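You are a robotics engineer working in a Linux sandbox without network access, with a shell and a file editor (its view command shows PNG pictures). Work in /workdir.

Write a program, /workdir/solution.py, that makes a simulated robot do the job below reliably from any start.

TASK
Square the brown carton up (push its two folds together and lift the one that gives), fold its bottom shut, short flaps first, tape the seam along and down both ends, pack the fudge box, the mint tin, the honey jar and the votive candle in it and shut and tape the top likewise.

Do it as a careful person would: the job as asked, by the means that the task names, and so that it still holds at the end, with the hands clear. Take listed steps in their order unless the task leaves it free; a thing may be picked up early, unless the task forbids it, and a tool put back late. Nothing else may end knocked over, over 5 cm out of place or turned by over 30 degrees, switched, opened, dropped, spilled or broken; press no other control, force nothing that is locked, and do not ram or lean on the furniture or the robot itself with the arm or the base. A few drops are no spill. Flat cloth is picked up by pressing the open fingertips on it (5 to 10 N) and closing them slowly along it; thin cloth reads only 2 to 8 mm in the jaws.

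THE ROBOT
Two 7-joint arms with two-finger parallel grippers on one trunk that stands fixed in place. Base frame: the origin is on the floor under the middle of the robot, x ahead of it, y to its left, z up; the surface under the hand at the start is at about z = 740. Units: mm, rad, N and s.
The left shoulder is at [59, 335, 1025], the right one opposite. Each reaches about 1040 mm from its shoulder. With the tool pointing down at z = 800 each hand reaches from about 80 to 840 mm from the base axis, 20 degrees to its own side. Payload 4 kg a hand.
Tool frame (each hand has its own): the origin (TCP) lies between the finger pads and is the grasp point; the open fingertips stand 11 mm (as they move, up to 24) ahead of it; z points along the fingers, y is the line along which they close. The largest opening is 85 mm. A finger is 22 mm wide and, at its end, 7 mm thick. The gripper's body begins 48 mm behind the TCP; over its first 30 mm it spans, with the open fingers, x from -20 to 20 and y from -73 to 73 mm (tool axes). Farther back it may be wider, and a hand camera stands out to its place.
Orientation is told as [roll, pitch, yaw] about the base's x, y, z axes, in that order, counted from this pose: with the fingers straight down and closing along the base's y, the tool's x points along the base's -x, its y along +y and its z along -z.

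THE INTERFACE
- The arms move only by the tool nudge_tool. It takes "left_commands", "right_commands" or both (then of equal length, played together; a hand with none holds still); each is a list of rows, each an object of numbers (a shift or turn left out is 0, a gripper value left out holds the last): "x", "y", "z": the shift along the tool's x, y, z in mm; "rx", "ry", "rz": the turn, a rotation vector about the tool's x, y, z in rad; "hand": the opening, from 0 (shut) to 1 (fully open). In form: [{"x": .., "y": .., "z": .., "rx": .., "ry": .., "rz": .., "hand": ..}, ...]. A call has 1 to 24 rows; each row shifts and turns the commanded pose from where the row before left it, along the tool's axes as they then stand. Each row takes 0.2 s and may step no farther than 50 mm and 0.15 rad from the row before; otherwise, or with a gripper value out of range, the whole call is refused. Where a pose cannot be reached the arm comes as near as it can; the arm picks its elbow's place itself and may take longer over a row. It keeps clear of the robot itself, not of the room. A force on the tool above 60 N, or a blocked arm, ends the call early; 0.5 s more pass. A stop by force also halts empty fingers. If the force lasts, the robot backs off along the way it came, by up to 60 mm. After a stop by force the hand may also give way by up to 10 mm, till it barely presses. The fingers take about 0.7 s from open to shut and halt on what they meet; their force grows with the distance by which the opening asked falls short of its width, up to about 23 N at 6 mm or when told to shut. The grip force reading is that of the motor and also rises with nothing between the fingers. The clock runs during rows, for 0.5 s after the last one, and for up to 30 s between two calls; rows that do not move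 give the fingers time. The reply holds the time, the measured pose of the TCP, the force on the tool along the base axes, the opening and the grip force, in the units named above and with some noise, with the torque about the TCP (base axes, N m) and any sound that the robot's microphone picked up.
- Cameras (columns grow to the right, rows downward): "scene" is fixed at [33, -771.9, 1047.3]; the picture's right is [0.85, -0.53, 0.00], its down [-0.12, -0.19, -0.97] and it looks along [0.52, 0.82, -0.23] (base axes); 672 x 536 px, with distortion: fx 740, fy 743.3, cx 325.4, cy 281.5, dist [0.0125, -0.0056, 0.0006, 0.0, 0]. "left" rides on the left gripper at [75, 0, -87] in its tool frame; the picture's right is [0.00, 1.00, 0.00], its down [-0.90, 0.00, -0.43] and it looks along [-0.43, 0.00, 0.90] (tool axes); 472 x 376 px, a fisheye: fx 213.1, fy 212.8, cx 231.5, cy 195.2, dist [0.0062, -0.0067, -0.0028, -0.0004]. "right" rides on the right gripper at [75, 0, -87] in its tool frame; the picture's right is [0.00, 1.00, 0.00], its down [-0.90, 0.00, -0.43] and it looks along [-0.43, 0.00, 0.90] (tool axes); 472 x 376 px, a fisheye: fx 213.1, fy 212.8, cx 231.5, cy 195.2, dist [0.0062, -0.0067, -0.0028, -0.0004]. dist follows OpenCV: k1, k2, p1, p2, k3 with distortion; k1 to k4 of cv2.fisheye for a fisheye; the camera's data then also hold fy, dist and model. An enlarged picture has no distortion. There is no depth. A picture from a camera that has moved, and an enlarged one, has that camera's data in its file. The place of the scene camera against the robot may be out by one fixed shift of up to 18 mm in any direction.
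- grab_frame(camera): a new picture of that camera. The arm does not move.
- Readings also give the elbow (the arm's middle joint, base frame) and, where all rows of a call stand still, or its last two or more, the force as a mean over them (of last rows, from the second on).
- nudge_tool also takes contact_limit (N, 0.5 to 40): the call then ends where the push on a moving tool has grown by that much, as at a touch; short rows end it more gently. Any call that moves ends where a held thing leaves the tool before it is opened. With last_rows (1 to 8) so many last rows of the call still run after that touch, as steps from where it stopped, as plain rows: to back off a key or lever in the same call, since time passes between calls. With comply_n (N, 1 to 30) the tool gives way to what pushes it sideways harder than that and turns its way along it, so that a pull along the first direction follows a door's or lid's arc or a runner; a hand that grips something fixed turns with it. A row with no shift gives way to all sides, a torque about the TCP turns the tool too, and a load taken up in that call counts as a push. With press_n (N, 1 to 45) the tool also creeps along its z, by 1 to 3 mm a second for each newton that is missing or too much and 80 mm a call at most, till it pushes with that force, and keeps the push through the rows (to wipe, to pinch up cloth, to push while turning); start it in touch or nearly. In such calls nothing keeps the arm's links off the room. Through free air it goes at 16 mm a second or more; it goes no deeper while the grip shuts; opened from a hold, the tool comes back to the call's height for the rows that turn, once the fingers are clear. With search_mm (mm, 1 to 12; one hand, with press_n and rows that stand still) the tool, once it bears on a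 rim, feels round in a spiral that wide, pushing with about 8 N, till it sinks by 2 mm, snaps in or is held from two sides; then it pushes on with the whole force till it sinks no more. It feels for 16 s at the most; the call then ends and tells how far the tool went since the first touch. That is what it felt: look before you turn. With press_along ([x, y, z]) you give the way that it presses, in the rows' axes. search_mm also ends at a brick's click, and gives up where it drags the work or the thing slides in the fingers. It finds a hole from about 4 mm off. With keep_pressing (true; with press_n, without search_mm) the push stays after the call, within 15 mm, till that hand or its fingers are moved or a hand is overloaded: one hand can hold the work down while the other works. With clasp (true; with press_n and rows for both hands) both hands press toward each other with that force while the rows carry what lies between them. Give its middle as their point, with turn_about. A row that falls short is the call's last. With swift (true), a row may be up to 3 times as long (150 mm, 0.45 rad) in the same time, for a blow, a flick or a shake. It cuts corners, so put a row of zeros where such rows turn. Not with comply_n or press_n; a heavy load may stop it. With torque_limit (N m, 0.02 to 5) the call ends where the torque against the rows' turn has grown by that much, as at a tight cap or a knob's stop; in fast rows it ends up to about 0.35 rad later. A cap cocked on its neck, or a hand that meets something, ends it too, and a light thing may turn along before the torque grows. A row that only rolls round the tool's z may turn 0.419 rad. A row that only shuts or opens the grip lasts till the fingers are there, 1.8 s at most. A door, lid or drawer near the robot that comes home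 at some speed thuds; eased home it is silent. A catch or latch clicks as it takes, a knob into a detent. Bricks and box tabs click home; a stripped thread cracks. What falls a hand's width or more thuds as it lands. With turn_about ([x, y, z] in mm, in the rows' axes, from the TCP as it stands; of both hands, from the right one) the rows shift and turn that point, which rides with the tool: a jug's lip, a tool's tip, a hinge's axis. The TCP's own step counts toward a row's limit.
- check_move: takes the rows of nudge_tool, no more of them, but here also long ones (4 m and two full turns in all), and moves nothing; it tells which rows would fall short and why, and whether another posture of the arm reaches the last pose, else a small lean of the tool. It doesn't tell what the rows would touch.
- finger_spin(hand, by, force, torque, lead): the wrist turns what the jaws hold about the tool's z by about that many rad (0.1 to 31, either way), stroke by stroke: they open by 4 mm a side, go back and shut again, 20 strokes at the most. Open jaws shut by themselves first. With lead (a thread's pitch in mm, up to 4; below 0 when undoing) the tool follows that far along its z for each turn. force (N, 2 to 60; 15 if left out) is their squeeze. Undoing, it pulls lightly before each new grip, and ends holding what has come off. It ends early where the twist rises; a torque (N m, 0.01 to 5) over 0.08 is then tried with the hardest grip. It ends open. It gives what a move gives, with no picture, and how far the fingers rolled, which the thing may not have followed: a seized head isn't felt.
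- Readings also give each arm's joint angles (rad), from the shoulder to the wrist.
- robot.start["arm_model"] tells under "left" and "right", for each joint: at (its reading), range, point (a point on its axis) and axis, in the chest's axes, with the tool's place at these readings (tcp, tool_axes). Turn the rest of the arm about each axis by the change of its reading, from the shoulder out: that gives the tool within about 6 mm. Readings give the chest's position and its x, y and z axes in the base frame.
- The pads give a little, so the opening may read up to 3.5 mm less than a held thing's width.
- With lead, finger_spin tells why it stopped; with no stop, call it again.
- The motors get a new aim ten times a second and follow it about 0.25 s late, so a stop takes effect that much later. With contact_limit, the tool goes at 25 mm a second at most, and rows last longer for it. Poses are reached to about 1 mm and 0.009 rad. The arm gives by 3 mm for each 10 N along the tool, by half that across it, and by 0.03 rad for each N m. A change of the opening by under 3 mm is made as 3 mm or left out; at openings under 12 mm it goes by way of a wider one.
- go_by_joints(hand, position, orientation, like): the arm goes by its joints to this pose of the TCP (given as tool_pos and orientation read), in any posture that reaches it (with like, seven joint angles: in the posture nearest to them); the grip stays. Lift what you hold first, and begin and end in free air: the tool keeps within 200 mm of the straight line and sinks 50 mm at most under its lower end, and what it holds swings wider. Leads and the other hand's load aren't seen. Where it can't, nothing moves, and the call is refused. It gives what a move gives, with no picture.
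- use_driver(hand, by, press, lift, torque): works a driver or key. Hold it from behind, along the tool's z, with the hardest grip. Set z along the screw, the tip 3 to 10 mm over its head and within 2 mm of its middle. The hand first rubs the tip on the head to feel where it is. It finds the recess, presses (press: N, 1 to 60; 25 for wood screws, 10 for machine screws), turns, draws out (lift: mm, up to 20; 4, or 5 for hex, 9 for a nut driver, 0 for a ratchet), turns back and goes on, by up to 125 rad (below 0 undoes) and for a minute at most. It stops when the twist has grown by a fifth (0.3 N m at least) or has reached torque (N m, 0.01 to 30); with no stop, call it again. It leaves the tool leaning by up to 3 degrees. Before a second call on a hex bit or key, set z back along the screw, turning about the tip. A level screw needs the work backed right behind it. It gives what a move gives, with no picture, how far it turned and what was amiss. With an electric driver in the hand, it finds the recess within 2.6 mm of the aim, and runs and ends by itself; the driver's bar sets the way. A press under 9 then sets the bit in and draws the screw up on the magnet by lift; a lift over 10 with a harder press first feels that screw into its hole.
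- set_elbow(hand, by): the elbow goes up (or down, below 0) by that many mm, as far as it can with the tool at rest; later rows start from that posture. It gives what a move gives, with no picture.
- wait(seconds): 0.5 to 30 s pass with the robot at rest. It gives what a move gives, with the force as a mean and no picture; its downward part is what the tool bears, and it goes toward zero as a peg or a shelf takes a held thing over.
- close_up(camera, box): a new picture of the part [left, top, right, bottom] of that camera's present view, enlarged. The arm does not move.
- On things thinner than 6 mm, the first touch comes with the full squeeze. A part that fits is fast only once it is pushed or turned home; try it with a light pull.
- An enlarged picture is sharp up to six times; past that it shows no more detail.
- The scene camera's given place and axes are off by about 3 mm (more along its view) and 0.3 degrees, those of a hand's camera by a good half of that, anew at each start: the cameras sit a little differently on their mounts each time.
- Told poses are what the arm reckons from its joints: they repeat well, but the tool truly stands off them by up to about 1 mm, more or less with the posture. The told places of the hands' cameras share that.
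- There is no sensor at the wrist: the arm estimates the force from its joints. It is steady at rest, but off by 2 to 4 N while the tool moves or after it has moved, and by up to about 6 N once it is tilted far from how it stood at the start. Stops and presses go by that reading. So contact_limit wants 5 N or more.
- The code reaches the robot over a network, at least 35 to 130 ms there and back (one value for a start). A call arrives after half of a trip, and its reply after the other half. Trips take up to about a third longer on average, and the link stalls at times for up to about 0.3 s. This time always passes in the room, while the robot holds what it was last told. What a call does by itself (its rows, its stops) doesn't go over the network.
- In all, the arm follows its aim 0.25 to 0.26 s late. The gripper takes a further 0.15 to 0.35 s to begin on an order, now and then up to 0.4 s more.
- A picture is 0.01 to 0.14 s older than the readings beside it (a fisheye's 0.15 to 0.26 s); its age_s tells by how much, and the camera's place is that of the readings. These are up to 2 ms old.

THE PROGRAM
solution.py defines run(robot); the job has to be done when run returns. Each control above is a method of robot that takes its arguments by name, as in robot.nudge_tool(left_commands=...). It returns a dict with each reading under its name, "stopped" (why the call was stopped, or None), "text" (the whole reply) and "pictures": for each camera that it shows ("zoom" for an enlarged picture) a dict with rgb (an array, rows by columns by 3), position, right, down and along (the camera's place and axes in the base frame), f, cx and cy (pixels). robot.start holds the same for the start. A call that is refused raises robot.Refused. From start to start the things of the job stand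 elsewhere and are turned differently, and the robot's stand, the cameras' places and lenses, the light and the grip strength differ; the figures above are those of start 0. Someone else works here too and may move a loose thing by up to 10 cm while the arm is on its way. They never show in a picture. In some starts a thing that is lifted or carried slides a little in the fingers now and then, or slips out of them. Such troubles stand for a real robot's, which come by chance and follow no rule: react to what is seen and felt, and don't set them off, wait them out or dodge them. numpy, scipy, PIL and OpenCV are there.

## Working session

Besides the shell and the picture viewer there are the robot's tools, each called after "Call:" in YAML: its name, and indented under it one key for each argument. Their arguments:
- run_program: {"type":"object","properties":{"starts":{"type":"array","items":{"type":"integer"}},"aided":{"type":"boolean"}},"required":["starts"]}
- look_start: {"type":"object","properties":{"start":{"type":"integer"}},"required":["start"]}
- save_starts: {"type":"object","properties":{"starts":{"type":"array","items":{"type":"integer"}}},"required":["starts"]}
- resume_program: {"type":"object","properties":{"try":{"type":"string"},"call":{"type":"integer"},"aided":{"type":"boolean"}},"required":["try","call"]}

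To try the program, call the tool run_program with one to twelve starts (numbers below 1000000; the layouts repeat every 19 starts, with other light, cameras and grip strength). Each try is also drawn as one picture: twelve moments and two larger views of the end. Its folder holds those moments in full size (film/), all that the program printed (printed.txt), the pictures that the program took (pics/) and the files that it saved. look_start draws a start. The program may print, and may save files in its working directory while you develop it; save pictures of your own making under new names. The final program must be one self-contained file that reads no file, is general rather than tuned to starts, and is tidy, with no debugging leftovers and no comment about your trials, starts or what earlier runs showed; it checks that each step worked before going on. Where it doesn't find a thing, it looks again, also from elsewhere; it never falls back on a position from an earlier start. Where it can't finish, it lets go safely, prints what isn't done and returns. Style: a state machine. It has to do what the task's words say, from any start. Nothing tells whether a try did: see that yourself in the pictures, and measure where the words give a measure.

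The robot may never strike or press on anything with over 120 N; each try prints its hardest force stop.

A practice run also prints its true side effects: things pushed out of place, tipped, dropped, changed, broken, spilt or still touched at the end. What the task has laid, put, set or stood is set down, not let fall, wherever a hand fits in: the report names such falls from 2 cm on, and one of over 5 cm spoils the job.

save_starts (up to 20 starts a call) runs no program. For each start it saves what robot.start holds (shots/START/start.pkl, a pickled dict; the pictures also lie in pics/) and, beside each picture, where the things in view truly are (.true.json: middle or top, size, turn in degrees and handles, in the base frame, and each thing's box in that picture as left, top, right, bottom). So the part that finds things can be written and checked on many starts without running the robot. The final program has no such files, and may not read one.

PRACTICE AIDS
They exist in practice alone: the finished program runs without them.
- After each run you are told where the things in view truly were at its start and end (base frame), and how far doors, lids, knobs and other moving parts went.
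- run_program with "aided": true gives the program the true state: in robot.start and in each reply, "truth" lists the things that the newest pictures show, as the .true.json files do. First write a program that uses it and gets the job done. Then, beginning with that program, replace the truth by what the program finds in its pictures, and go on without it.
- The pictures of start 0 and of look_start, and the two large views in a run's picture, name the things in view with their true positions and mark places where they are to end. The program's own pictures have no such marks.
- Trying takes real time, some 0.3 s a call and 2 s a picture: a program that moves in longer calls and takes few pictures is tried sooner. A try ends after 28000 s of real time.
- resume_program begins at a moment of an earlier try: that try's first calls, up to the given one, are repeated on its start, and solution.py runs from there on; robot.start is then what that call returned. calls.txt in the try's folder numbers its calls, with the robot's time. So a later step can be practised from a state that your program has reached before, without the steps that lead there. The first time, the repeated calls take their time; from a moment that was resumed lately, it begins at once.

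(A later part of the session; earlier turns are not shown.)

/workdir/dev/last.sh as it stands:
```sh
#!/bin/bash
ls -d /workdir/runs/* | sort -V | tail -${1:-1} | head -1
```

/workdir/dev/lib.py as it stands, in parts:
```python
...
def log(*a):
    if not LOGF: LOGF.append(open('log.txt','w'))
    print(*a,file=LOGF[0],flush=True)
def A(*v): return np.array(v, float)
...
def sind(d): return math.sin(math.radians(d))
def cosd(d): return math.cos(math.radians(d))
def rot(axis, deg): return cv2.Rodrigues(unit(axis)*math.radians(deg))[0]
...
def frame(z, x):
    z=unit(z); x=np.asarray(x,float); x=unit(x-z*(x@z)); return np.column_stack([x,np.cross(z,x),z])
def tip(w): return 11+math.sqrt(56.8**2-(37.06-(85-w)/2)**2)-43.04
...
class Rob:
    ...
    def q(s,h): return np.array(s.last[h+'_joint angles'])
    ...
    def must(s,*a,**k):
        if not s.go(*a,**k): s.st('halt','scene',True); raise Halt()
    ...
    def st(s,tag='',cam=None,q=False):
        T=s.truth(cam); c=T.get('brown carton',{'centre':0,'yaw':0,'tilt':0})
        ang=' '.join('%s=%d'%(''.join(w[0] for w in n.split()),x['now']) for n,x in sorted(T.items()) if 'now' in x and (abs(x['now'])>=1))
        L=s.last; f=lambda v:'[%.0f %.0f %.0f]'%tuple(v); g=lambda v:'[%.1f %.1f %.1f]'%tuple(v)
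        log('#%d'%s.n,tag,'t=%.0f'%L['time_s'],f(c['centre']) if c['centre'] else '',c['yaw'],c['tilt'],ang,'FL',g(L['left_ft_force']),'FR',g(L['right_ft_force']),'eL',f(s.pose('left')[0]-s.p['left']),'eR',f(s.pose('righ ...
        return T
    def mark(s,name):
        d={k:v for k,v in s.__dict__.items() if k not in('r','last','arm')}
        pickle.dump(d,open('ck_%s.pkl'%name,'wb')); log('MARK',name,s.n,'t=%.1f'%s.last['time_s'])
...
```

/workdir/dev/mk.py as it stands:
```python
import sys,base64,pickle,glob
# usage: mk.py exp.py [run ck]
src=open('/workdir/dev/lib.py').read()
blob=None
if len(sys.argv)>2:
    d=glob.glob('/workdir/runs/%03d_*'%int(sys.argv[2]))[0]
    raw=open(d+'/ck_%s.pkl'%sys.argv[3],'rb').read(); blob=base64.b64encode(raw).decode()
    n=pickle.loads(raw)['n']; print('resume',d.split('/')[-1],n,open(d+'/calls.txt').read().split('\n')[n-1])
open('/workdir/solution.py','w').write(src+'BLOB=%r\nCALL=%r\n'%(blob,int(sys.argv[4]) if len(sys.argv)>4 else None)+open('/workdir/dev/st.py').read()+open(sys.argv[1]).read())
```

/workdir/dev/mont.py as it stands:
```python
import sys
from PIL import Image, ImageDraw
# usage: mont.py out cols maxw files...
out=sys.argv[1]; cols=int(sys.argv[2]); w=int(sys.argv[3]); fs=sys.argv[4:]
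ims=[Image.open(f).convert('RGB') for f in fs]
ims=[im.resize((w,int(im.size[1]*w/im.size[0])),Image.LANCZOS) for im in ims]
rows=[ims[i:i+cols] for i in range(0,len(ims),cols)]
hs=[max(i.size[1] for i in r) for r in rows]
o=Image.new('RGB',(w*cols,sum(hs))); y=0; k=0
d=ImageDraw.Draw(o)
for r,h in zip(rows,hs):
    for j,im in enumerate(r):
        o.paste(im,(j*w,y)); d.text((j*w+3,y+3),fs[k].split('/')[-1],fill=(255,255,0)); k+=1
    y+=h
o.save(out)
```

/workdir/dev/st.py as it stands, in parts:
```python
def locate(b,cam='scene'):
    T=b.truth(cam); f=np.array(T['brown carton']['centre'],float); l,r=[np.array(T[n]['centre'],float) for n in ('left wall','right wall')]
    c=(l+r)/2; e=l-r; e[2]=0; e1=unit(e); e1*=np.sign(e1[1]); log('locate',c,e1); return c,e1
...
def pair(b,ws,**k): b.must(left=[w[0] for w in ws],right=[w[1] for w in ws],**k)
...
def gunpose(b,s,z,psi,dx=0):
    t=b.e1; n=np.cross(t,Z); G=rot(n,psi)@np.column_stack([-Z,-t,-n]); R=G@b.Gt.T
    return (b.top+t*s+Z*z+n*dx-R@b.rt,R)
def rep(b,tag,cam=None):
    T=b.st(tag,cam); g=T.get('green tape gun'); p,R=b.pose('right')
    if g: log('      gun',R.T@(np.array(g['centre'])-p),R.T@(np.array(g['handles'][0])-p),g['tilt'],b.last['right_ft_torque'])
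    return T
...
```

```bash
cd /workdir; D=$(dev/last.sh); cat $D/log.txt | grep -v '  gun' | sed 's/ bw=[0-9]*//; s/ [lr][wb]=[0-9]*//g; s/ g [0-9].*//' | cut -c1-200; python3 dev/mont.py pics/m.png 3 520 $(ls $D/pics/*.png | tail -5 | sed -n '2,4p')
```

```text
#85 brace t=167 [362 -171 866] -89.0 90 bb=90 bt=1 fb=90 FL [1.8 3.7 9.1] FR [3.9 0.1 0.9] eL [0 -1 7] eR [-1 1 2]
[ 0.1   1.25 -0.93  0.81 -0.12  1.48  1.75] [456.1, 295.8, 1163.1]
   TXT heard: rip, rip, rip
#86 end t=173 [362 -171 866] -89.0 90 bb=90 bt=1 fb=90 FL [1.5 3.7 9.1] FR [3.7 -0.3 3.5] eL [0 -1 6] eR [-1 0 2]
[-0.99 -0.62 -1.32  1.69 -0.2   0.91 -0.34] [-84.0, -126.9, 1363.9]
   TXT heard: rip
#88 a90 t=179 [363 -174 866] -88.0 90 bb=90 bt=1 fb=90 FL [2.3 1.5 8.3] FR [3.6 -0.9 -1.9] eL [1 -2 6] eR [-1 1 0]
MARK edge 88 t=178.9
#89 s 127 t=180 [363 -174 866] -88.0 90 bb=90 bt=1 fb=90 FL [2.3 1.7 8.4] FR [2.1 0.8 -2.2] eL [1 -2 6] eR [-2 1 1]
#90 s 125 t=181 [363 -174 866] -88.0 90 bb=90 bt=1 fb=90 FL [2.3 1.2 8.3] FR [4.3 1.4 -1.9] eL [1 -2 6] eR [-1 1 0]
#91 s 123 t=182 [363 -174 866] -88.0 90 bb=90 bt=1 fb=90 FL [2.4 1.4 8.3] FR [4.4 0.0 -3.0] eL [1 -2 6] eR [-1 2 1]
#92 s 121 t=182 [363 -174 866] -88.0 90 bb=90 bt=1 fb=90 FL [2.3 1.3 8.4] FR [3.9 2.6 -1.3] eL [0 -2 6] eR [-1 2 1]
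#93 s 119 t=183 [363 -174 866] -88.0 90 bb=90 bt=1 fb=90 FL [2.4 1.3 8.3] FR [3.8 4.2 -4.3] eL [0 -2 6] eR [-1 2 1]
#94 z -24 t=184 [363 -174 866] -88.0 90 bb=90 bt=1 fb=90 FL [2.4 1.3 8.4] FR [4.3 2.9 -4.3] eL [0 -2 6] eR [-1 2 1]
#95 z -36 t=185 [363 -174 866] -88.0 90 bb=90 bt=1 fb=90 FL [2.4 1.3 8.5] FR [5.0 2.8 -3.8] eL [0 -2 6] eR [-1 2 1]
#96 z -48 t=186 [363 -174 866] -88.0 90 bb=90 bt=1 fb=90 FL [2.4 1.3 8.5] FR [3.8 4.4 -3.5] eL [0 -2 6] eR [-1 2 1]
[-1.58 -0.88 -2.52  1.12  0.59  1.45 -0.84] [46.0, -2.0, 1289.0]
#97 pic t=186 [363 -174 866] -88.0 90 bb=90 bt=1 fb=90 FL [2.4 1.3 8.5] FR [3.8 4.4 -3.5] eL [0 -2 6] eR [-1 2 1]
MARK low 97 t=186.0
#98 psi -40 t=187 [363 -174 866] -88.0 90 bb=90 bt=1 fb=90 FL [2.4 1.3 8.4] FR [3.4 2.2 -3.7] eL [0 -2 6] eR [-1 0 0]
   TXT heard: snap
#99 psi -33 t=188 [363 -174 866] -88.0 90 bb=90 bt=1 fb=90 FL [2.3 1.5 8.4] FR [3.8 0.7 -3.2] eL [0 -2 6] eR [-1 2 0]
#100 psi -26 t=190 [363 -174 866] -88.0 90 bb=90 bt=1 fb=90 FL [2.4 1.6 8.5] FR [2.9 3.1 -4.5] eL [0 -2 6] eR [-1 2 1]
#101 out 1 t=190 [363 -174 866] -88.0 90 bb=90 bt=1 fb=90 FL [2.4 1.4 8.3] FR [5.3 1.3 -4.8] eL [0 -2 6] eR [-1 1 -0]
#102 out 2 t=191 [363 -174 866] -88.0 90 bb=90 bt=1 fb=90 FL [2.4 1.5 8.3] FR [3.1 1.7 -4.1] eL [0 -2 6] eR [-1 1 1]
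#103 out 3 t=192 [363 -174 866] -88.0 90 bb=90 bt=1 fb=90 FL [2.3 1.5 8.4] FR [3.0 0.2 -4.7] eL [0 -2 6] eR [-1 1 0]
#104 out 4 t=192 [363 -174 866] -88.0 90 bb=90 bt=1 fb=90 FL [2.6 1.7 8.3] FR [4.6 -1.5 -3.8] eL [0 -2 6] eR [-0 1 -0]
#105 out 5 t=193 [363 -174 866] -88.0 90 bb=90 bt=1 fb=90 FL [2.3 1.2 8.3] FR [4.2 0.8 -2.7] eL [0 -2 6] eR [-1 1 0]
#106 out 6 t=194 [363 -174 866] -88.0 90 bb=90 bt=1 fb=90 FL [2.4 1.3 8.4] FR [4.1 0.9 -3.8] eL [0 -2 6] eR [-1 1 0]
#107 out 7 t=195 [363 -174 866] -88.0 90 bb=90 bt=1 fb=90 FL [2.3 1.4 8.5] FR [3.7 -0.5 -4.4] eL [0 -2 6] eR [-0 1 -0]
#108 out 8 t=196 [363 -174 866] -88.0 90 bb=90 bt=1 fb=90 FL [2.2 1.5 8.5] FR [4.3 0.3 -4.7] eL [0 -2 6] eR [-1 1 1]
#109 out 9 t=196 [363 -174 866] -88.0 90 bb=90 bt=1 fb=90 FL [2.2 1.5 8.4] FR [4.1 0.5 -5.5] eL [0 -2 6] eR [-1 2 -0]
#113 pic t=203 [363 -174 866] -88.0 90 bb=90 bt=1 fb=90 FL [2.0 2.2 -2.6] FR [2.3 -1.0 -4.5] eL [0 -2 -0] eR [-0 2 1]
#114 pic t=203 [363 -174 866] -88.0 90 bb=90 bt=1 fb=90 FL [2.0 2.2 -2.6] FR [2.3 -1.0 -4.5] eL [0 -2 -0] eR [-0 2 1]
MARK taped 114 t=203.3
```

View /workdir/pics/m.png

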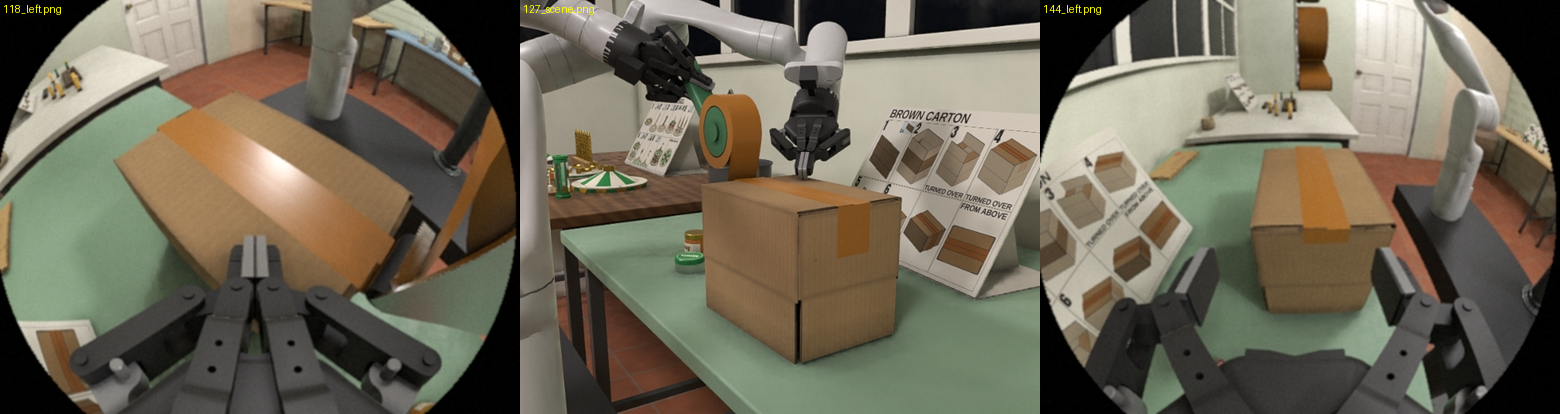

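```bash
cd /workdir; cat >> dev/st.py <<'EOF'
def flip(b,c,e1,pitch=22):
    e2=np.cross(e1,Z)
    def C(z,gap,a,p):
        out=[]
        for s in (1,-1):
            d=-s*e1*cosd(p)-Z*sind(p); upd=-s*e1*sind(p)+Z*cosd(p)
            P=A(c[0],c[1],z)+s*e1*(113.5+gap)+7*(Z-upd)
            out.append((P-d*tip(0),frame(d,rot(e1,a)@e2),0))
        return out
    pair(b,[C(960,70,0,pitch),C(832,30,0,pitch)]); b.st('beside','scene',q=True)
    pair(b,[C(832,4,0,pitch),C(832,-6,0,pitch)],step=9); b.st('clasp')
    pair(b,[C(880,-6,0,pitch),C(925,-6,0,0)],step=15,ang=0.08); b.st('level','scene',q=True)
    pair(b,[C(925,-6,a,0) for a in (45,90)]); b.st('90','scene',q=True)
    pair(b,[C(925,-6,a,0) for a in (135,180)]); b.st('180','scene',q=True)
    pair(b,[C(870,-6,180,pitch),C(840,-6,180,pitch)],step=15,ang=0.08); b.st('low','scene')
    pair(b,[C(826,-6,180,pitch)],step=5); b.st('down')
    pair(b,[C(828,8,180,pitch),C(835,35,180,pitch)],step=12); b.st('released','scene')
    pair(b,[C(980,70,180,pitch)])
EOF
cat > dev/e3.py <<'EOF'
def main(b):
    t=b.e1; n=np.cross(t,Z)
    G=lambda s,z,psi:gunpose(b,s,z,psi)
    az,el=45,33; back=(t*cosd(az)+n*sind(az))*cosd(el)+Z*sind(el); R=frame(-back,Z)
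    Lp=lambda z:(b.top+t*55+n*55+back*tip(0)+Z*z+R[:,0]*10,R,0)
    b.must(left=[Lp(-13)])
    for s,z in ((116,-8),(112,-14),(110,-24),(110,-36),(110,-50)):
        b.must(right=[G(s,z,-50)],step=6); rep(b,'s %d z %d'%(s,z))
    b.must(right=[G(120,-50,-46),G(126,-50,-36),G(134,-50,-26)],step=10,ang=0.08); b.st('cut')
    b.must(right=[G(170,-30,-26),G(170,60,-10),G(-100,120,10)]); b.must(left=[Lp(40)])
    b.must(left=[(b.top+A(30,220,60),frame(A(0,-.95,-.2),A(0,0,1)),1)]); b.st('pic','left'); b.mark('taped')
    gu=A(cosd(36),sind(36),0); gw=np.cross(Z,gu); g0=A(527,-513,769)
    p=g0-gu*70-gw*17+Z*7; R=frame(-Z,-gu)
    b.must(right=[(A(480,-480,1110),frame(-Z,X)),(p+Z*300+gu*60,R),(p+Z*175+gu*55,R)]); rep(b,'over','right'); log(b.q('right'))
    for a in (40,30,20,10,0):
        b.must(right=[(p+gu*220*(1-cosd(a))+Z*220*sind(a),R)],step=15); rep(b,'a %d'%a)
    b.must(right=[(p,R,0.6),(p,R),(p,R),(p,R),(p+Z*150,R)]); T=b.st('back','right'); log(T['green tape gun']); b.mark('back')
    c,e1=locate(b)
    flip(b,c,e1); b.mark('flipped')
EOF
python3 dev/mk.py dev/e3.py 42 edge
```

```text
resume 042_start0 88 88 178.9 s grab_frame
```

Call:
resume_program:
  try: "042_start0"
  call: 88
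  aided: true

```text
start 0: the program ran to its end; ended at 234 s after 37 calls; force stops 0; side effects: none; picture: runs/043_start0/film.png
truly, at the start (base frame, mm): brown carton middle [431.0, -118.0, 742.0], turned -86.0 degrees; fudge box middle [534.0, 71.0, 755.0], turned -25.0 degrees; brown carton inside top [386.0, -121.0, 818.0], turned -86.0 degrees; mint tin middle [408.0, 101.0, 752.0], turned 139.0 degrees; honey jar middle [459.0, 184.0, 761.0], turned -97.0 degrees; votive candle middle [539.0, 175.0, 759.0], turned -90.0 degrees; brown carton back top flap middle [530.0, -261.0, 751.0], turned to 0.0 degrees (shut 90.0, open 0.0); brown carton back wall middle [442.0, -268.0, 751.0], turned to 178.0 degrees (shut 90.0, open 0.0); brown carton right top flap middle [529.0, -296.0, 744.0], turned to -0.0 degrees (shut 90.0, open 0.0); brown carton right wall middle [444.0, -303.0, 744.0], turned to 2.0 degrees (shut 90.0, open 0.0); brown carton front top flap middle [519.0, -112.0, 742.0], turned to 0.0 degrees (shut 90.0, open 0.0); brown carton left top flap middle [513.0, -77.0, 748.0], turned to 0.0 degrees (shut 90.0, open 0.0); brown carton left wall middle [428.0, -83.0, 748.0], turned to 2.0 degrees (shut 90.0, open 0.0); brown carton back bottom flap middle [353.0, -274.0, 751.0], turned to 0.0 degrees (shut 90.0, open 0.0); brown carton right bottom flap middle [360.0, -309.0, 744.0], turned to -0.0 degrees (shut 90.0, open 0.0); brown carton front bottom flap middle [342.0, -125.0, 742.0], turned to 0.0 degrees (shut 90.0, open 0.0)
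truly, at the end (base frame, mm): brown carton middle [518.0, -168.0, 792.0], turned -88.0 degrees; fudge box middle [534.0, 71.0, 755.0], turned -25.0 degrees; mint tin middle [408.0, 101.0, 752.0], turned 139.0 degrees; honey jar middle [459.0, 184.0, 761.0], turned -97.0 degrees; brown carton left top flap middle [437.0, -60.0, 877.0], turned to -0.0 degrees (shut 90.0, open 0.0); brown carton right top flap middle [445.0, -284.0, 877.0], turned to -0.0 degrees (shut 90.0, open 0.0); brown carton left wall middle [437.0, -60.0, 792.0], turned to 88.7 degrees (shut 90.0, open 0.0); brown carton right wall middle [445.0, -284.0, 792.0], turned to 88.7 degrees (shut 90.0, open 0.0); brown carton back top flap middle [365.0, -176.0, 881.0], turned to 1.3 degrees (shut 90.0, open 0.0); brown carton front top flap middle [517.0, -168.0, 881.0], turned to 0.6 degrees (shut 90.0, open 0.0); green tape gun middle [529.0, -510.0, 769.0], turned 36.0 degrees; brown carton left bottom flap middle [439.0, -98.0, 746.0], turned to 89.9 degrees (shut 90.0, open 0.0); brown carton back wall middle [364.0, -176.0, 792.0], turned to 91.3 degrees (shut 90.0, open 0.0); brown carton front bottom flap middle [479.0, -169.0, 742.0], turned to 90.2 degrees (shut 90.0, open 0.0); brown carton back bottom flap middle [402.0, -175.0, 742.0], turned to 90.2 degrees (shut 90.0, open 0.0); leaflet middle [821.0, -63.0, 873.0], turned -97.0 degrees
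truly, parts that move: brown carton back top flap turns from 90 (shut) to 0 (open) degrees: 0 at the start, 0 to 1.7 on the way, 1.3 at the end; brown carton back wall turns from 90 (shut) to 0 (open) degrees: 178 at the start, 91.3 to 178 on the way, 91.3 at the end; brown carton right top flap turns from 90 (shut) to 0 (open) degrees: -0 at the start, -0 to -0 on the way, -0 at the end; brown carton right wall turns from 90 (shut) to 0 (open) degrees: 2 at the start, 2 to 88.7 on the way, 88.7 at the end; brown carton front top flap turns from 90 (shut) to 0 (open) degrees: 0 at the start, 0 to 0.8 on the way, 0.6 at the end; brown carton left top flap turns from 90 (shut) to 0 (open) degrees: 0 at the start, 0 to 0 on the way, -0 at the end; brown carton left wall turns from 90 (shut) to 0 (open) degrees: 2 at the start, 2 to 88.7 on the way, 88.7 at the end; brown carton back bottom flap turns from 90 (shut) to 0 (open) degrees: 0 at the start, 0 to 90.3 on the way, 90.2 at the end
```

```bash
cd /workdir; D=$(dev/last.sh); cat $D/log.txt | grep -v '  gun' | sed 's/ bw=[0-9]*//; s/ [lrbf][wb]=[0-9]*//g; s/ g [0-9/ ]*//' | cut -c1-220; python3 dev/mont.py pics/m.png 4 390 $(ls $D/pics/*.png | tail -10 | sed -n '1p;3p;5,10p')
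```

```text
#90 s 116 z -8 t=181 [363 -174 866] -88.0 90 bt=1 FL [1.5 3.1 16.0] FR [4.3 3.5 -2.7] eL [0 -2 11] eR [-2 3 1]
   TXT heard: rip
#91 s 112 z -14 t=182 [363 -174 866] -88.0 90 bt=1 FL [1.6 3.0 15.9] FR [3.1 5.7 -3.4] eL [0 -2 11] eR [-2 4 1]
#92 s 110 z -24 t=183 [363 -174 866] -88.0 90 bt=1 FL [1.5 2.9 16.0] FR [3.7 4.9 -0.3] eL [0 -2 11] eR [-2 4 1]
   TXT heard: rip
#93 s 110 z -36 t=184 [363 -174 866] -88.0 90 bt=1 FL [1.7 2.9 15.8] FR [2.9 4.8 -1.3] eL [0 -2 11] eR [-1 4 2]
#94 s 110 z -50 t=185 [363 -174 866] -88.0 90 bt=1 FL [1.7 2.9 16.0] FR [4.7 4.5 -1.6] eL [0 -2 11] eR [-2 4 1]
#95 cut t=188 [363 -174 866] -88.0 90 bt=1 FL [1.5 3.3 15.9] FR [3.8 0.2 -3.6] eL [1 -2 11] eR [-1 1 0]
   TXT heard: snap
#99 pic t=194 [362 -174 866] -88.0 90 bt=1 FL [1.5 2.5 -2.1] FR [3.8 1.0 -4.6] eL [0 -1 -0] eR [1 2 1]
MARK taped 99 t=194.3
#102 over t=202 [362 -174 866] -88.0 90 bt=1 FL [1.4 2.6 -2.5] FR [0.6 2.2 -3.9] eL [0 -1 -0] eR [0 1 2]
[-0.88  0.69 -0.83  1.41  0.51  1.27 -2.5 ]
#103 a 40 t=203 [362 -174 866] -88.0 90 bt=1 FL [1.5 2.9 -2.6] FR [-0.9 0.8 0.0] eL [0 -1 -0] eR [1 0 3]
#104 a 30 t=204 [362 -174 866] -88.0 90 bt=1 FL [1.6 2.7 -2.7] FR [0.7 0.5 0.7] eL [0 -1 -0] eR [1 1 2]
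#105 a 20 t=205 [362 -174 866] -88.0 90 bt=1 FL [1.5 2.7 -2.8] FR [1.0 0.0 -0.1] eL [0 -1 -0] eR [1 1 2]
#106 a 10 t=206 [362 -174 866] -88.0 90 bt=1 FL [1.7 2.8 -3.0] FR [1.2 0.1 -1.1] eL [0 -1 -0] eR [1 1 2]
#107 a 0 t=208 [362 -174 866] -88.0 90 bt=1 FL [2.0 3.2 -2.8] FR [-0.4 -0.1 -0.2] eL [0 -1 -0] eR [1 1 1]
#109 back t=211 [362 -174 866] -88.0 90 bt=1 FL [1.6 3.2 -2.9] FR [2.0 1.1 -0.5] eL [0 -1 -0] eR [1 1 0]
{'name': 'green tape gun', 'centre': [529.0, -510.0, 769.0], 'size': [307.0, 125.0, 58.0], 'yaw': 36.0, 'tilt': 0, 'foot_top_z': [740.0, 798.0], 'handles': [[464.0, -579.0, 769.0]]}
MARK back 109 t=211.3
locate [ 439.5 -172.5  866. ] [-0.04  1.    0.  ]
#112 beside t=217 [362 -174 866] -88.0 90 bt=1 FL [0.4 2.9 -0.1] FR [1.0 -0.6 0.1] eL [1 -0 -0] eR [1 0 1][-0.58  1.41 -1.1   2.1  -1.29  0.11  1.4 ] [-1.29  1.8  -1.62  1.64  0.65  1.33 -0.17]
#113 clasp t=219 [363 -175 866] -88.0 90 bt=1 FL [0.4 12.8 -0.7] FR [2.1 -10.3 0.1] eL [2 4 0] eR [2 -4 1]
#115 level t=221 [363 -175 958] -87.0 90 bt=1 FL [0.1 15.9 -2.8] FR [3.2 -12.8 0.3] eL [2 5 -0] eR [2 -6 0][-0.61  1.65 -1.24  2.06 -1.19  0.25  1.43] [-1.28  1.95 -1.7   1.64  0.42  1.3  -0.15]
#117 90 t=224 [475 -170 1002] -87.0 179 bt=1 FL [0.8 16.2 -2.5] FR [0.6 -13.0 -0.9] eL [2 5 -1] eR [2 -6 -1][-0.55  1.49 -1.07  2.07 -1.43  0.48  0.04] [-1.26  1.62 -1.27  1.64 -0.04  1.23 -1.25]
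#119 180 t=227 [519 -168 890] -88.0 89 bt=1 FL [1.4 16.0 -3.3] FR [1.8 -12.9 3.0] eL [3 6 -0] eR [1 -6 -1][-0.51  1.42 -0.99  2.07 -1.48  0.58 -1.52] [-1.11  1.32 -0.82  1.64 -0.47  1.35 -2.38]
#121 low t=229 [518 -168 805] -88.0 89 bt=1 FL [1.7 11.5 -1.5] FR [1.1 -9.9 0.3] eL [2 4 -2] eR [1 -4 -1]
#122 down t=231 [519 -168 792] -88.0 89 bt=1 FL [0.8 11.4 -0.8] FR [0.6 -8.5 3.0] eL [2 4 -1] eR [1 -4 1]
#124 released t=232 [518 -168 792] -88.0 90 bt=1 FL [1.3 1.9 -3.0] FR [1.5 -1.5 2.0] eL [0 1 0] eR [0 -0 1]
MARK flipped 125 t=233.8
```

View /workdir/pics/m.png

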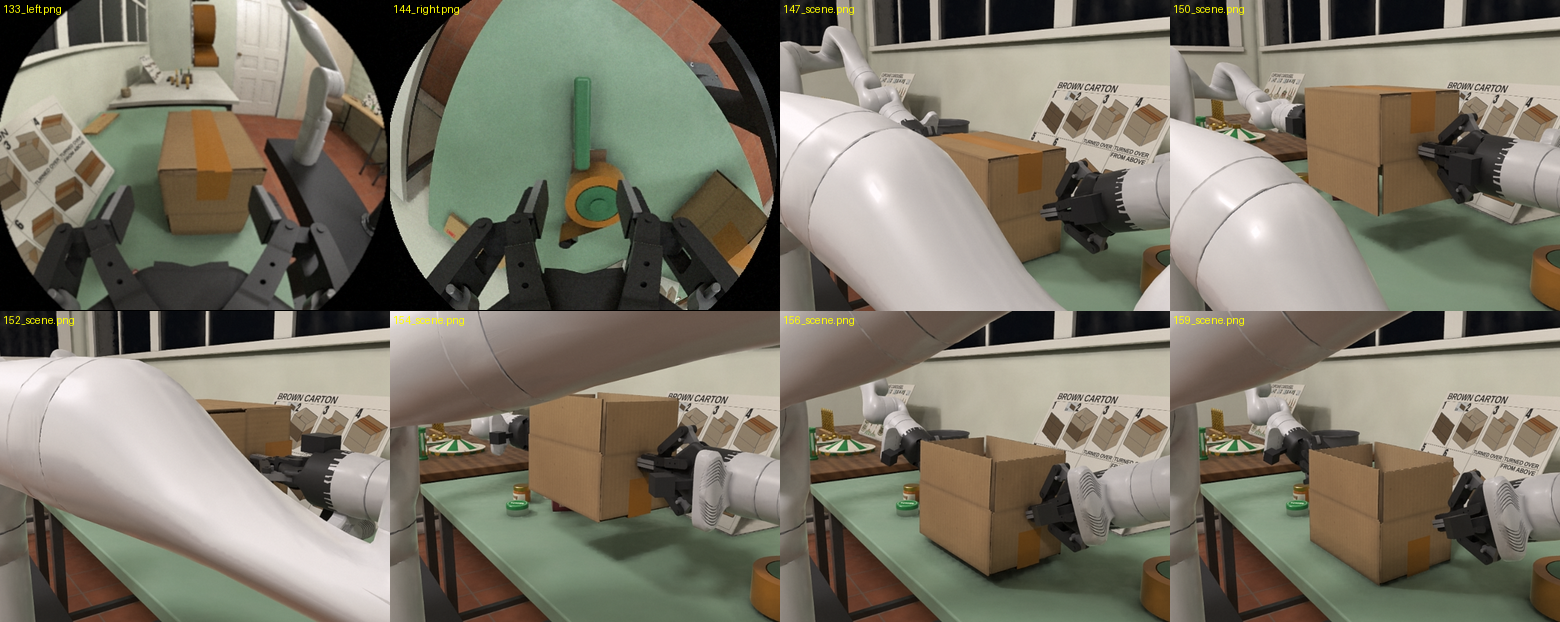

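```bash
cd /workdir; ls; ls dev; cat dev/lib.py
```

```text
dev
pics
runs
shots
solution.py
start0
base.py
cam.py
e1.py
e2.py
e3.py
kin.py
last.sh
layouts.py
lib.py
mk.py
mont.py
st.py
import math, pickle, base64
import numpy as np
import cv2
from scipy.spatial.transform import Rotation as Rot
np.set_printoptions(precision=2, suppress=True, linewidth=200)
R0 = np.diag([-1.0, 1.0, -1.0])
LOGF=[]
def log(*a):
    if not LOGF: LOGF.append(open('log.txt','w'))
    print(*a,file=LOGF[0],flush=True)
def A(*v): return np.array(v, float)
X,Y,Z=np.eye(3)
HANDS=('left','right')
def unit(v):
    v=np.asarray(v,float); return v/np.linalg.norm(v)
def sind(d): return math.sin(math.radians(d))
def cosd(d): return math.cos(math.radians(d))
def rot(axis, deg): return cv2.Rodrigues(unit(axis)*math.radians(deg))[0]
def rotvec(R): return Rot.from_matrix(R).as_rotvec()
def rpy2R(o): return Rot.from_euler('xyz', o).as_matrix() @ R0
def R2rpy(R): return Rot.from_matrix(R@R0.T).as_euler('xyz')
def frame(z, x):
    z=unit(z); x=np.asarray(x,float); x=unit(x-z*(x@z)); return np.column_stack([x,np.cross(z,x),z])
def tip(w): return 11+math.sqrt(56.8**2-(37.06-(85-w)/2)**2)-43.04
class Halt(Exception): pass
class Arm:
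    def __init__(s,start,h):
        m=start['arm_model'][h]; C=np.array(start['chest axes'],float).T; c=np.array(start['chest position'],float)
        s.at=np.array(m['at']); s.lo,s.hi=np.array(m['range']).T
        s.pt=np.array(m['point'])@C.T+c; s.ax=np.array([unit(a) for a in m['axis']])@C.T
        s.tcp=C@np.array(m['tcp'])+c; s.R=Rot.from_matrix(C@np.array(m['tool_axes']).T).as_matrix()
    def fk(s,q):
        R=np.eye(3); t=np.zeros(3); pts=np.empty((7,3)); axs=np.empty((7,3))
        for i in range(7):
            pts[i]=R@s.pt[i]+t; axs[i]=R@s.ax[i]
            Q=cv2.Rodrigues(axs[i]*(q[i]-s.at[i]))[0]
            R=Q@R; t=Q@(t-pts[i])+pts[i]
        return R@s.tcp+t,R@s.R,pts,axs
    def ik(s,p,R,q,iters=40,clip=False):
        q=np.array(q,float)
        for _ in range(iters):
            pp,RR,pts,axs=s.fk(q)
            e=np.r_[(p-pp)/300,cv2.Rodrigues(R@RR.T)[0].ravel()]
            if np.linalg.norm(e)<2e-3: return q,True
            J=np.vstack([np.cross(axs,pp-pts).T/300,axs.T])
            d=J.T@np.linalg.solve(J@J.T+1e-3*np.eye(6),e)
            q=q+d*min(1,0.5/np.abs(d).max())
            if clip: q=np.clip(q,s.lo+0.02,s.hi-0.02)
        return q,False
    def postures(s,p,R,n=40):
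        rng=np.random.default_rng(0); out=[]
        for _ in range(n):
            q0=rng.uniform([-1.5,0,-2,0.6,-2.5,-1.8,-3],[1.5,1.3,2,2.3,2.5,1.8,3])
            q,ok=s.ik(p,R,q0)
            q=(q+np.pi)%(2*np.pi)-np.pi
            m=np.minimum(q-s.lo,s.hi-q).min()
            if ok and m>0.03: out.append((min(m,0.7)+s.fk(q)[2][3][2]/300-0.1*abs(q[4])-0.1*abs(q[2]),q))
        return [q for _,q in sorted(out,key=lambda x:-x[0])]
def blend(R,Q,extra=0):
    """swing/twist path from R to Q; returns (function of s, swing, twist)"""
    ax=np.cross(R[:,2],Q[:,2]); sw=math.atan2(np.linalg.norm(ax),R[:,2]@Q[:,2])
    ax=unit(ax) if np.linalg.norm(ax)>1e-9 else R[:,0]
    D=(cv2.Rodrigues(ax*sw)[0]@R).T@Q
    tw=math.atan2(D[1,0],D[0,0])+extra
    return (lambda s:cv2.Rodrigues(ax*sw*s)[0]@R@cv2.Rodrigues(Z*tw*s)[0]),sw,tw
class Rob:
    def __init__(s, robot):
        s.r=robot; s.last=robot.start; s.p={}; s.R={}; s.n=0; s.g={'left':1.0,'right':1.0}
        s.arm={h:Arm(robot.start,h) for h in HANDS}
        s.sync()
    def call(s,name,**kw):
        s.n+=1; r=getattr(s.r,name)(**kw)
        if name in('nudge_tool','go_by_joints','wait','set_elbow'):
            s.last=r
            for l in r['text'].split('\n'):
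                if not l.startswith(('time_s','left_','right_','chest','left joints','right joints')): log('   TXT',l[:400])
        return r
    def sync(s,hs=HANDS):
        for h in hs: s.p[h],s.R[h]=s.pose(h)
    def pose(s,h): return np.array(s.last[h+'_tool_pos']),rpy2R(s.last[h+'_orientation'])
    def q(s,h): return np.array(s.last[h+'_joint angles'])
    def F(s,h): return np.array(s.last[h+'_ft_force'])
    def jump(s,h,p,R,like=None):
        if like is None: like=s.arm[h].postures(p,R)[0]
        s.call('go_by_joints',hand=h,position=[float(v) for v in p],orientation=[float(v) for v in R2rpy(R)],like=[float(v) for v in like])
        log('jump',h,like,s.q(h)); s.sync([h])
    def play(s, poses, **kw):
        n=max(len(v) for v in poses.values())
        for k in range(0,n,24):
            args={}
            for h,v in poses.items():
                v=v+[v[-1]]*(n-len(v)); p,R=s.p[h],s.R[h]; rows=[]
                for q,Q,g in v[k:k+24]:
                    d=R.T@(q-p); rv=rotvec(R.T@Q)
                    row=dict(zip(('x','y','z','rx','ry','rz'),map(float,[*d,*rv])))
                    if g is not None: row['hand']=s.g[h]=float(g)
                    rows.append(row); p,R=q,Q
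                args[h+'_commands']=rows; s.p[h],s.R[h]=p,R
            s.call('nudge_tool',**args,**kw)
            if s.last['stopped'] and 'left the tool' in s.last['stopped']:
                j=k+int(s.last['stopped'].split('row ')[1].split()[0]); keep={h:(s.p[h],s.R[h]) for h in HANDS}; s.sync()
                return s.go(**{h:poses[h][min(j,len(poses[h])-1):] if h in poses else [keep[h]] for h in HANDS},**kw)
            if s.last['stopped']:
                log('STOP',s.last['stopped']); s.sync(); return False
            if 'out of reach' in s.last['text']:
                log('SHORT',[s.q(h) for h in poses]); s.sync(poses); return False
            if 'press_n' in kw or 'comply_n' in kw: s.sync(poses)
        return True
    def go(s,left=None,right=None,step=48,ang=0.145,**kw):
        """waypoints (p,R[,hand]); both hands reach their k-th waypoints together"""
        ways={h:list(w) for h,w in (('left',left),('right',right)) if w}
        out={h:[] for h in ways}; cur={h:(s.p[h],s.R[h]) for h in ways}; jq={h:s.q(h) for h in ways}
        for k in range(max(map(len,ways.values()))):
            seg={}; n=1
            for h,way in ways.items():
                w=way[k] if k<len(way) else (None,None); p,R=cur[h]
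                q=p if w[0] is None else np.asarray(w[0],float); Q=R if w[1] is None else w[1]
                f,sw,tw=blend(R,Q); j=jq[h]
                m=int(np.linalg.norm(q-p)/120+(sw+abs(tw))/0.5)+1
                for i in range(1,m+1): j,_=s.arm[h].ik(p+(q-p)*i/m,f(i/m),j,8)
                if abs(j[6])>math.pi and sw+abs(tw)>0.5:
                    e=-2*math.pi*np.sign(j[6]); f,sw,tw=blend(R,Q,e*(s.arm[h].ax[6]@s.arm[h].R[:,2]>0 or -1)); j[6]+=e
                jq[h]=j
                n=max(n,math.ceil(max(np.linalg.norm(q-p)/step,math.hypot(sw,tw)/ang)-1e-6))
                seg[h]=(p,q,f,w[2] if len(w)>2 else None); cur[h]=(q,Q)
            for h,(p,q,f,g) in seg.items():
                out[h]+=[(p+(q-p)*i/n,f(i/n),g) for i in range(1,n+1)]
        return s.play(out,**kw)
    def must(s,*a,**k):
        if not s.go(*a,**k): s.st('halt','scene',True); raise Halt()
    def truth(s,cam='scene'):
        r=s.call('grab_frame',camera=cam) if cam else s.last
        t=r['truth']; t=t['things'] if isinstance(t,dict) else t
        return {x['name'].replace('brown carton ','').replace(' flap',''):x for x in t}
    def st(s,tag='',cam=None,q=False):
        T=s.truth(cam); c=T.get('brown carton',{'centre':0,'yaw':0,'tilt':0})
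        ang=' '.join('%s=%d'%(''.join(w[0] for w in n.split()),x['now']) for n,x in sorted(T.items()) if 'now' in x and (abs(x['now'])>=1))
        L=s.last; f=lambda v:'[%.0f %.0f %.0f]'%tuple(v); g=lambda v:'[%.1f %.1f %.1f]'%tuple(v)
        log('#%d'%s.n,tag,'t=%.0f'%L['time_s'],f(c['centre']) if c['centre'] else '',c['yaw'],c['tilt'],ang,'FL',g(L['left_ft_force']),'FR',g(L['right_ft_force']),'eL',f(s.pose('left')[0]-s.p['left']),'eR',f(s.pose('right')[0]-s.p['right']),'g %.0f/%.0f %.0f/%.0f'%(L['left_width'],L['left_gripper_force'],L['right_width'],L['right_gripper_force']),*([s.q('left'),s.q('right')] if q else []))
        return T
    def mark(s,name):
        d={k:v for k,v in s.__dict__.items() if k not in('r','last','arm')}
        pickle.dump(d,open('ck_%s.pkl'%name,'wb')); log('MARK',name,s.n,'t=%.1f'%s.last['time_s'])
    def restore(s,blob):
        if blob: s.__dict__.update(pickle.loads(base64.b64decode(blob)))
        if CALL: s.n=CALL; s.sync()
def run(robot):
    b=Rob(robot); b.restore(BLOB)
    try: main(b)
    except Halt: log('HALT')
```

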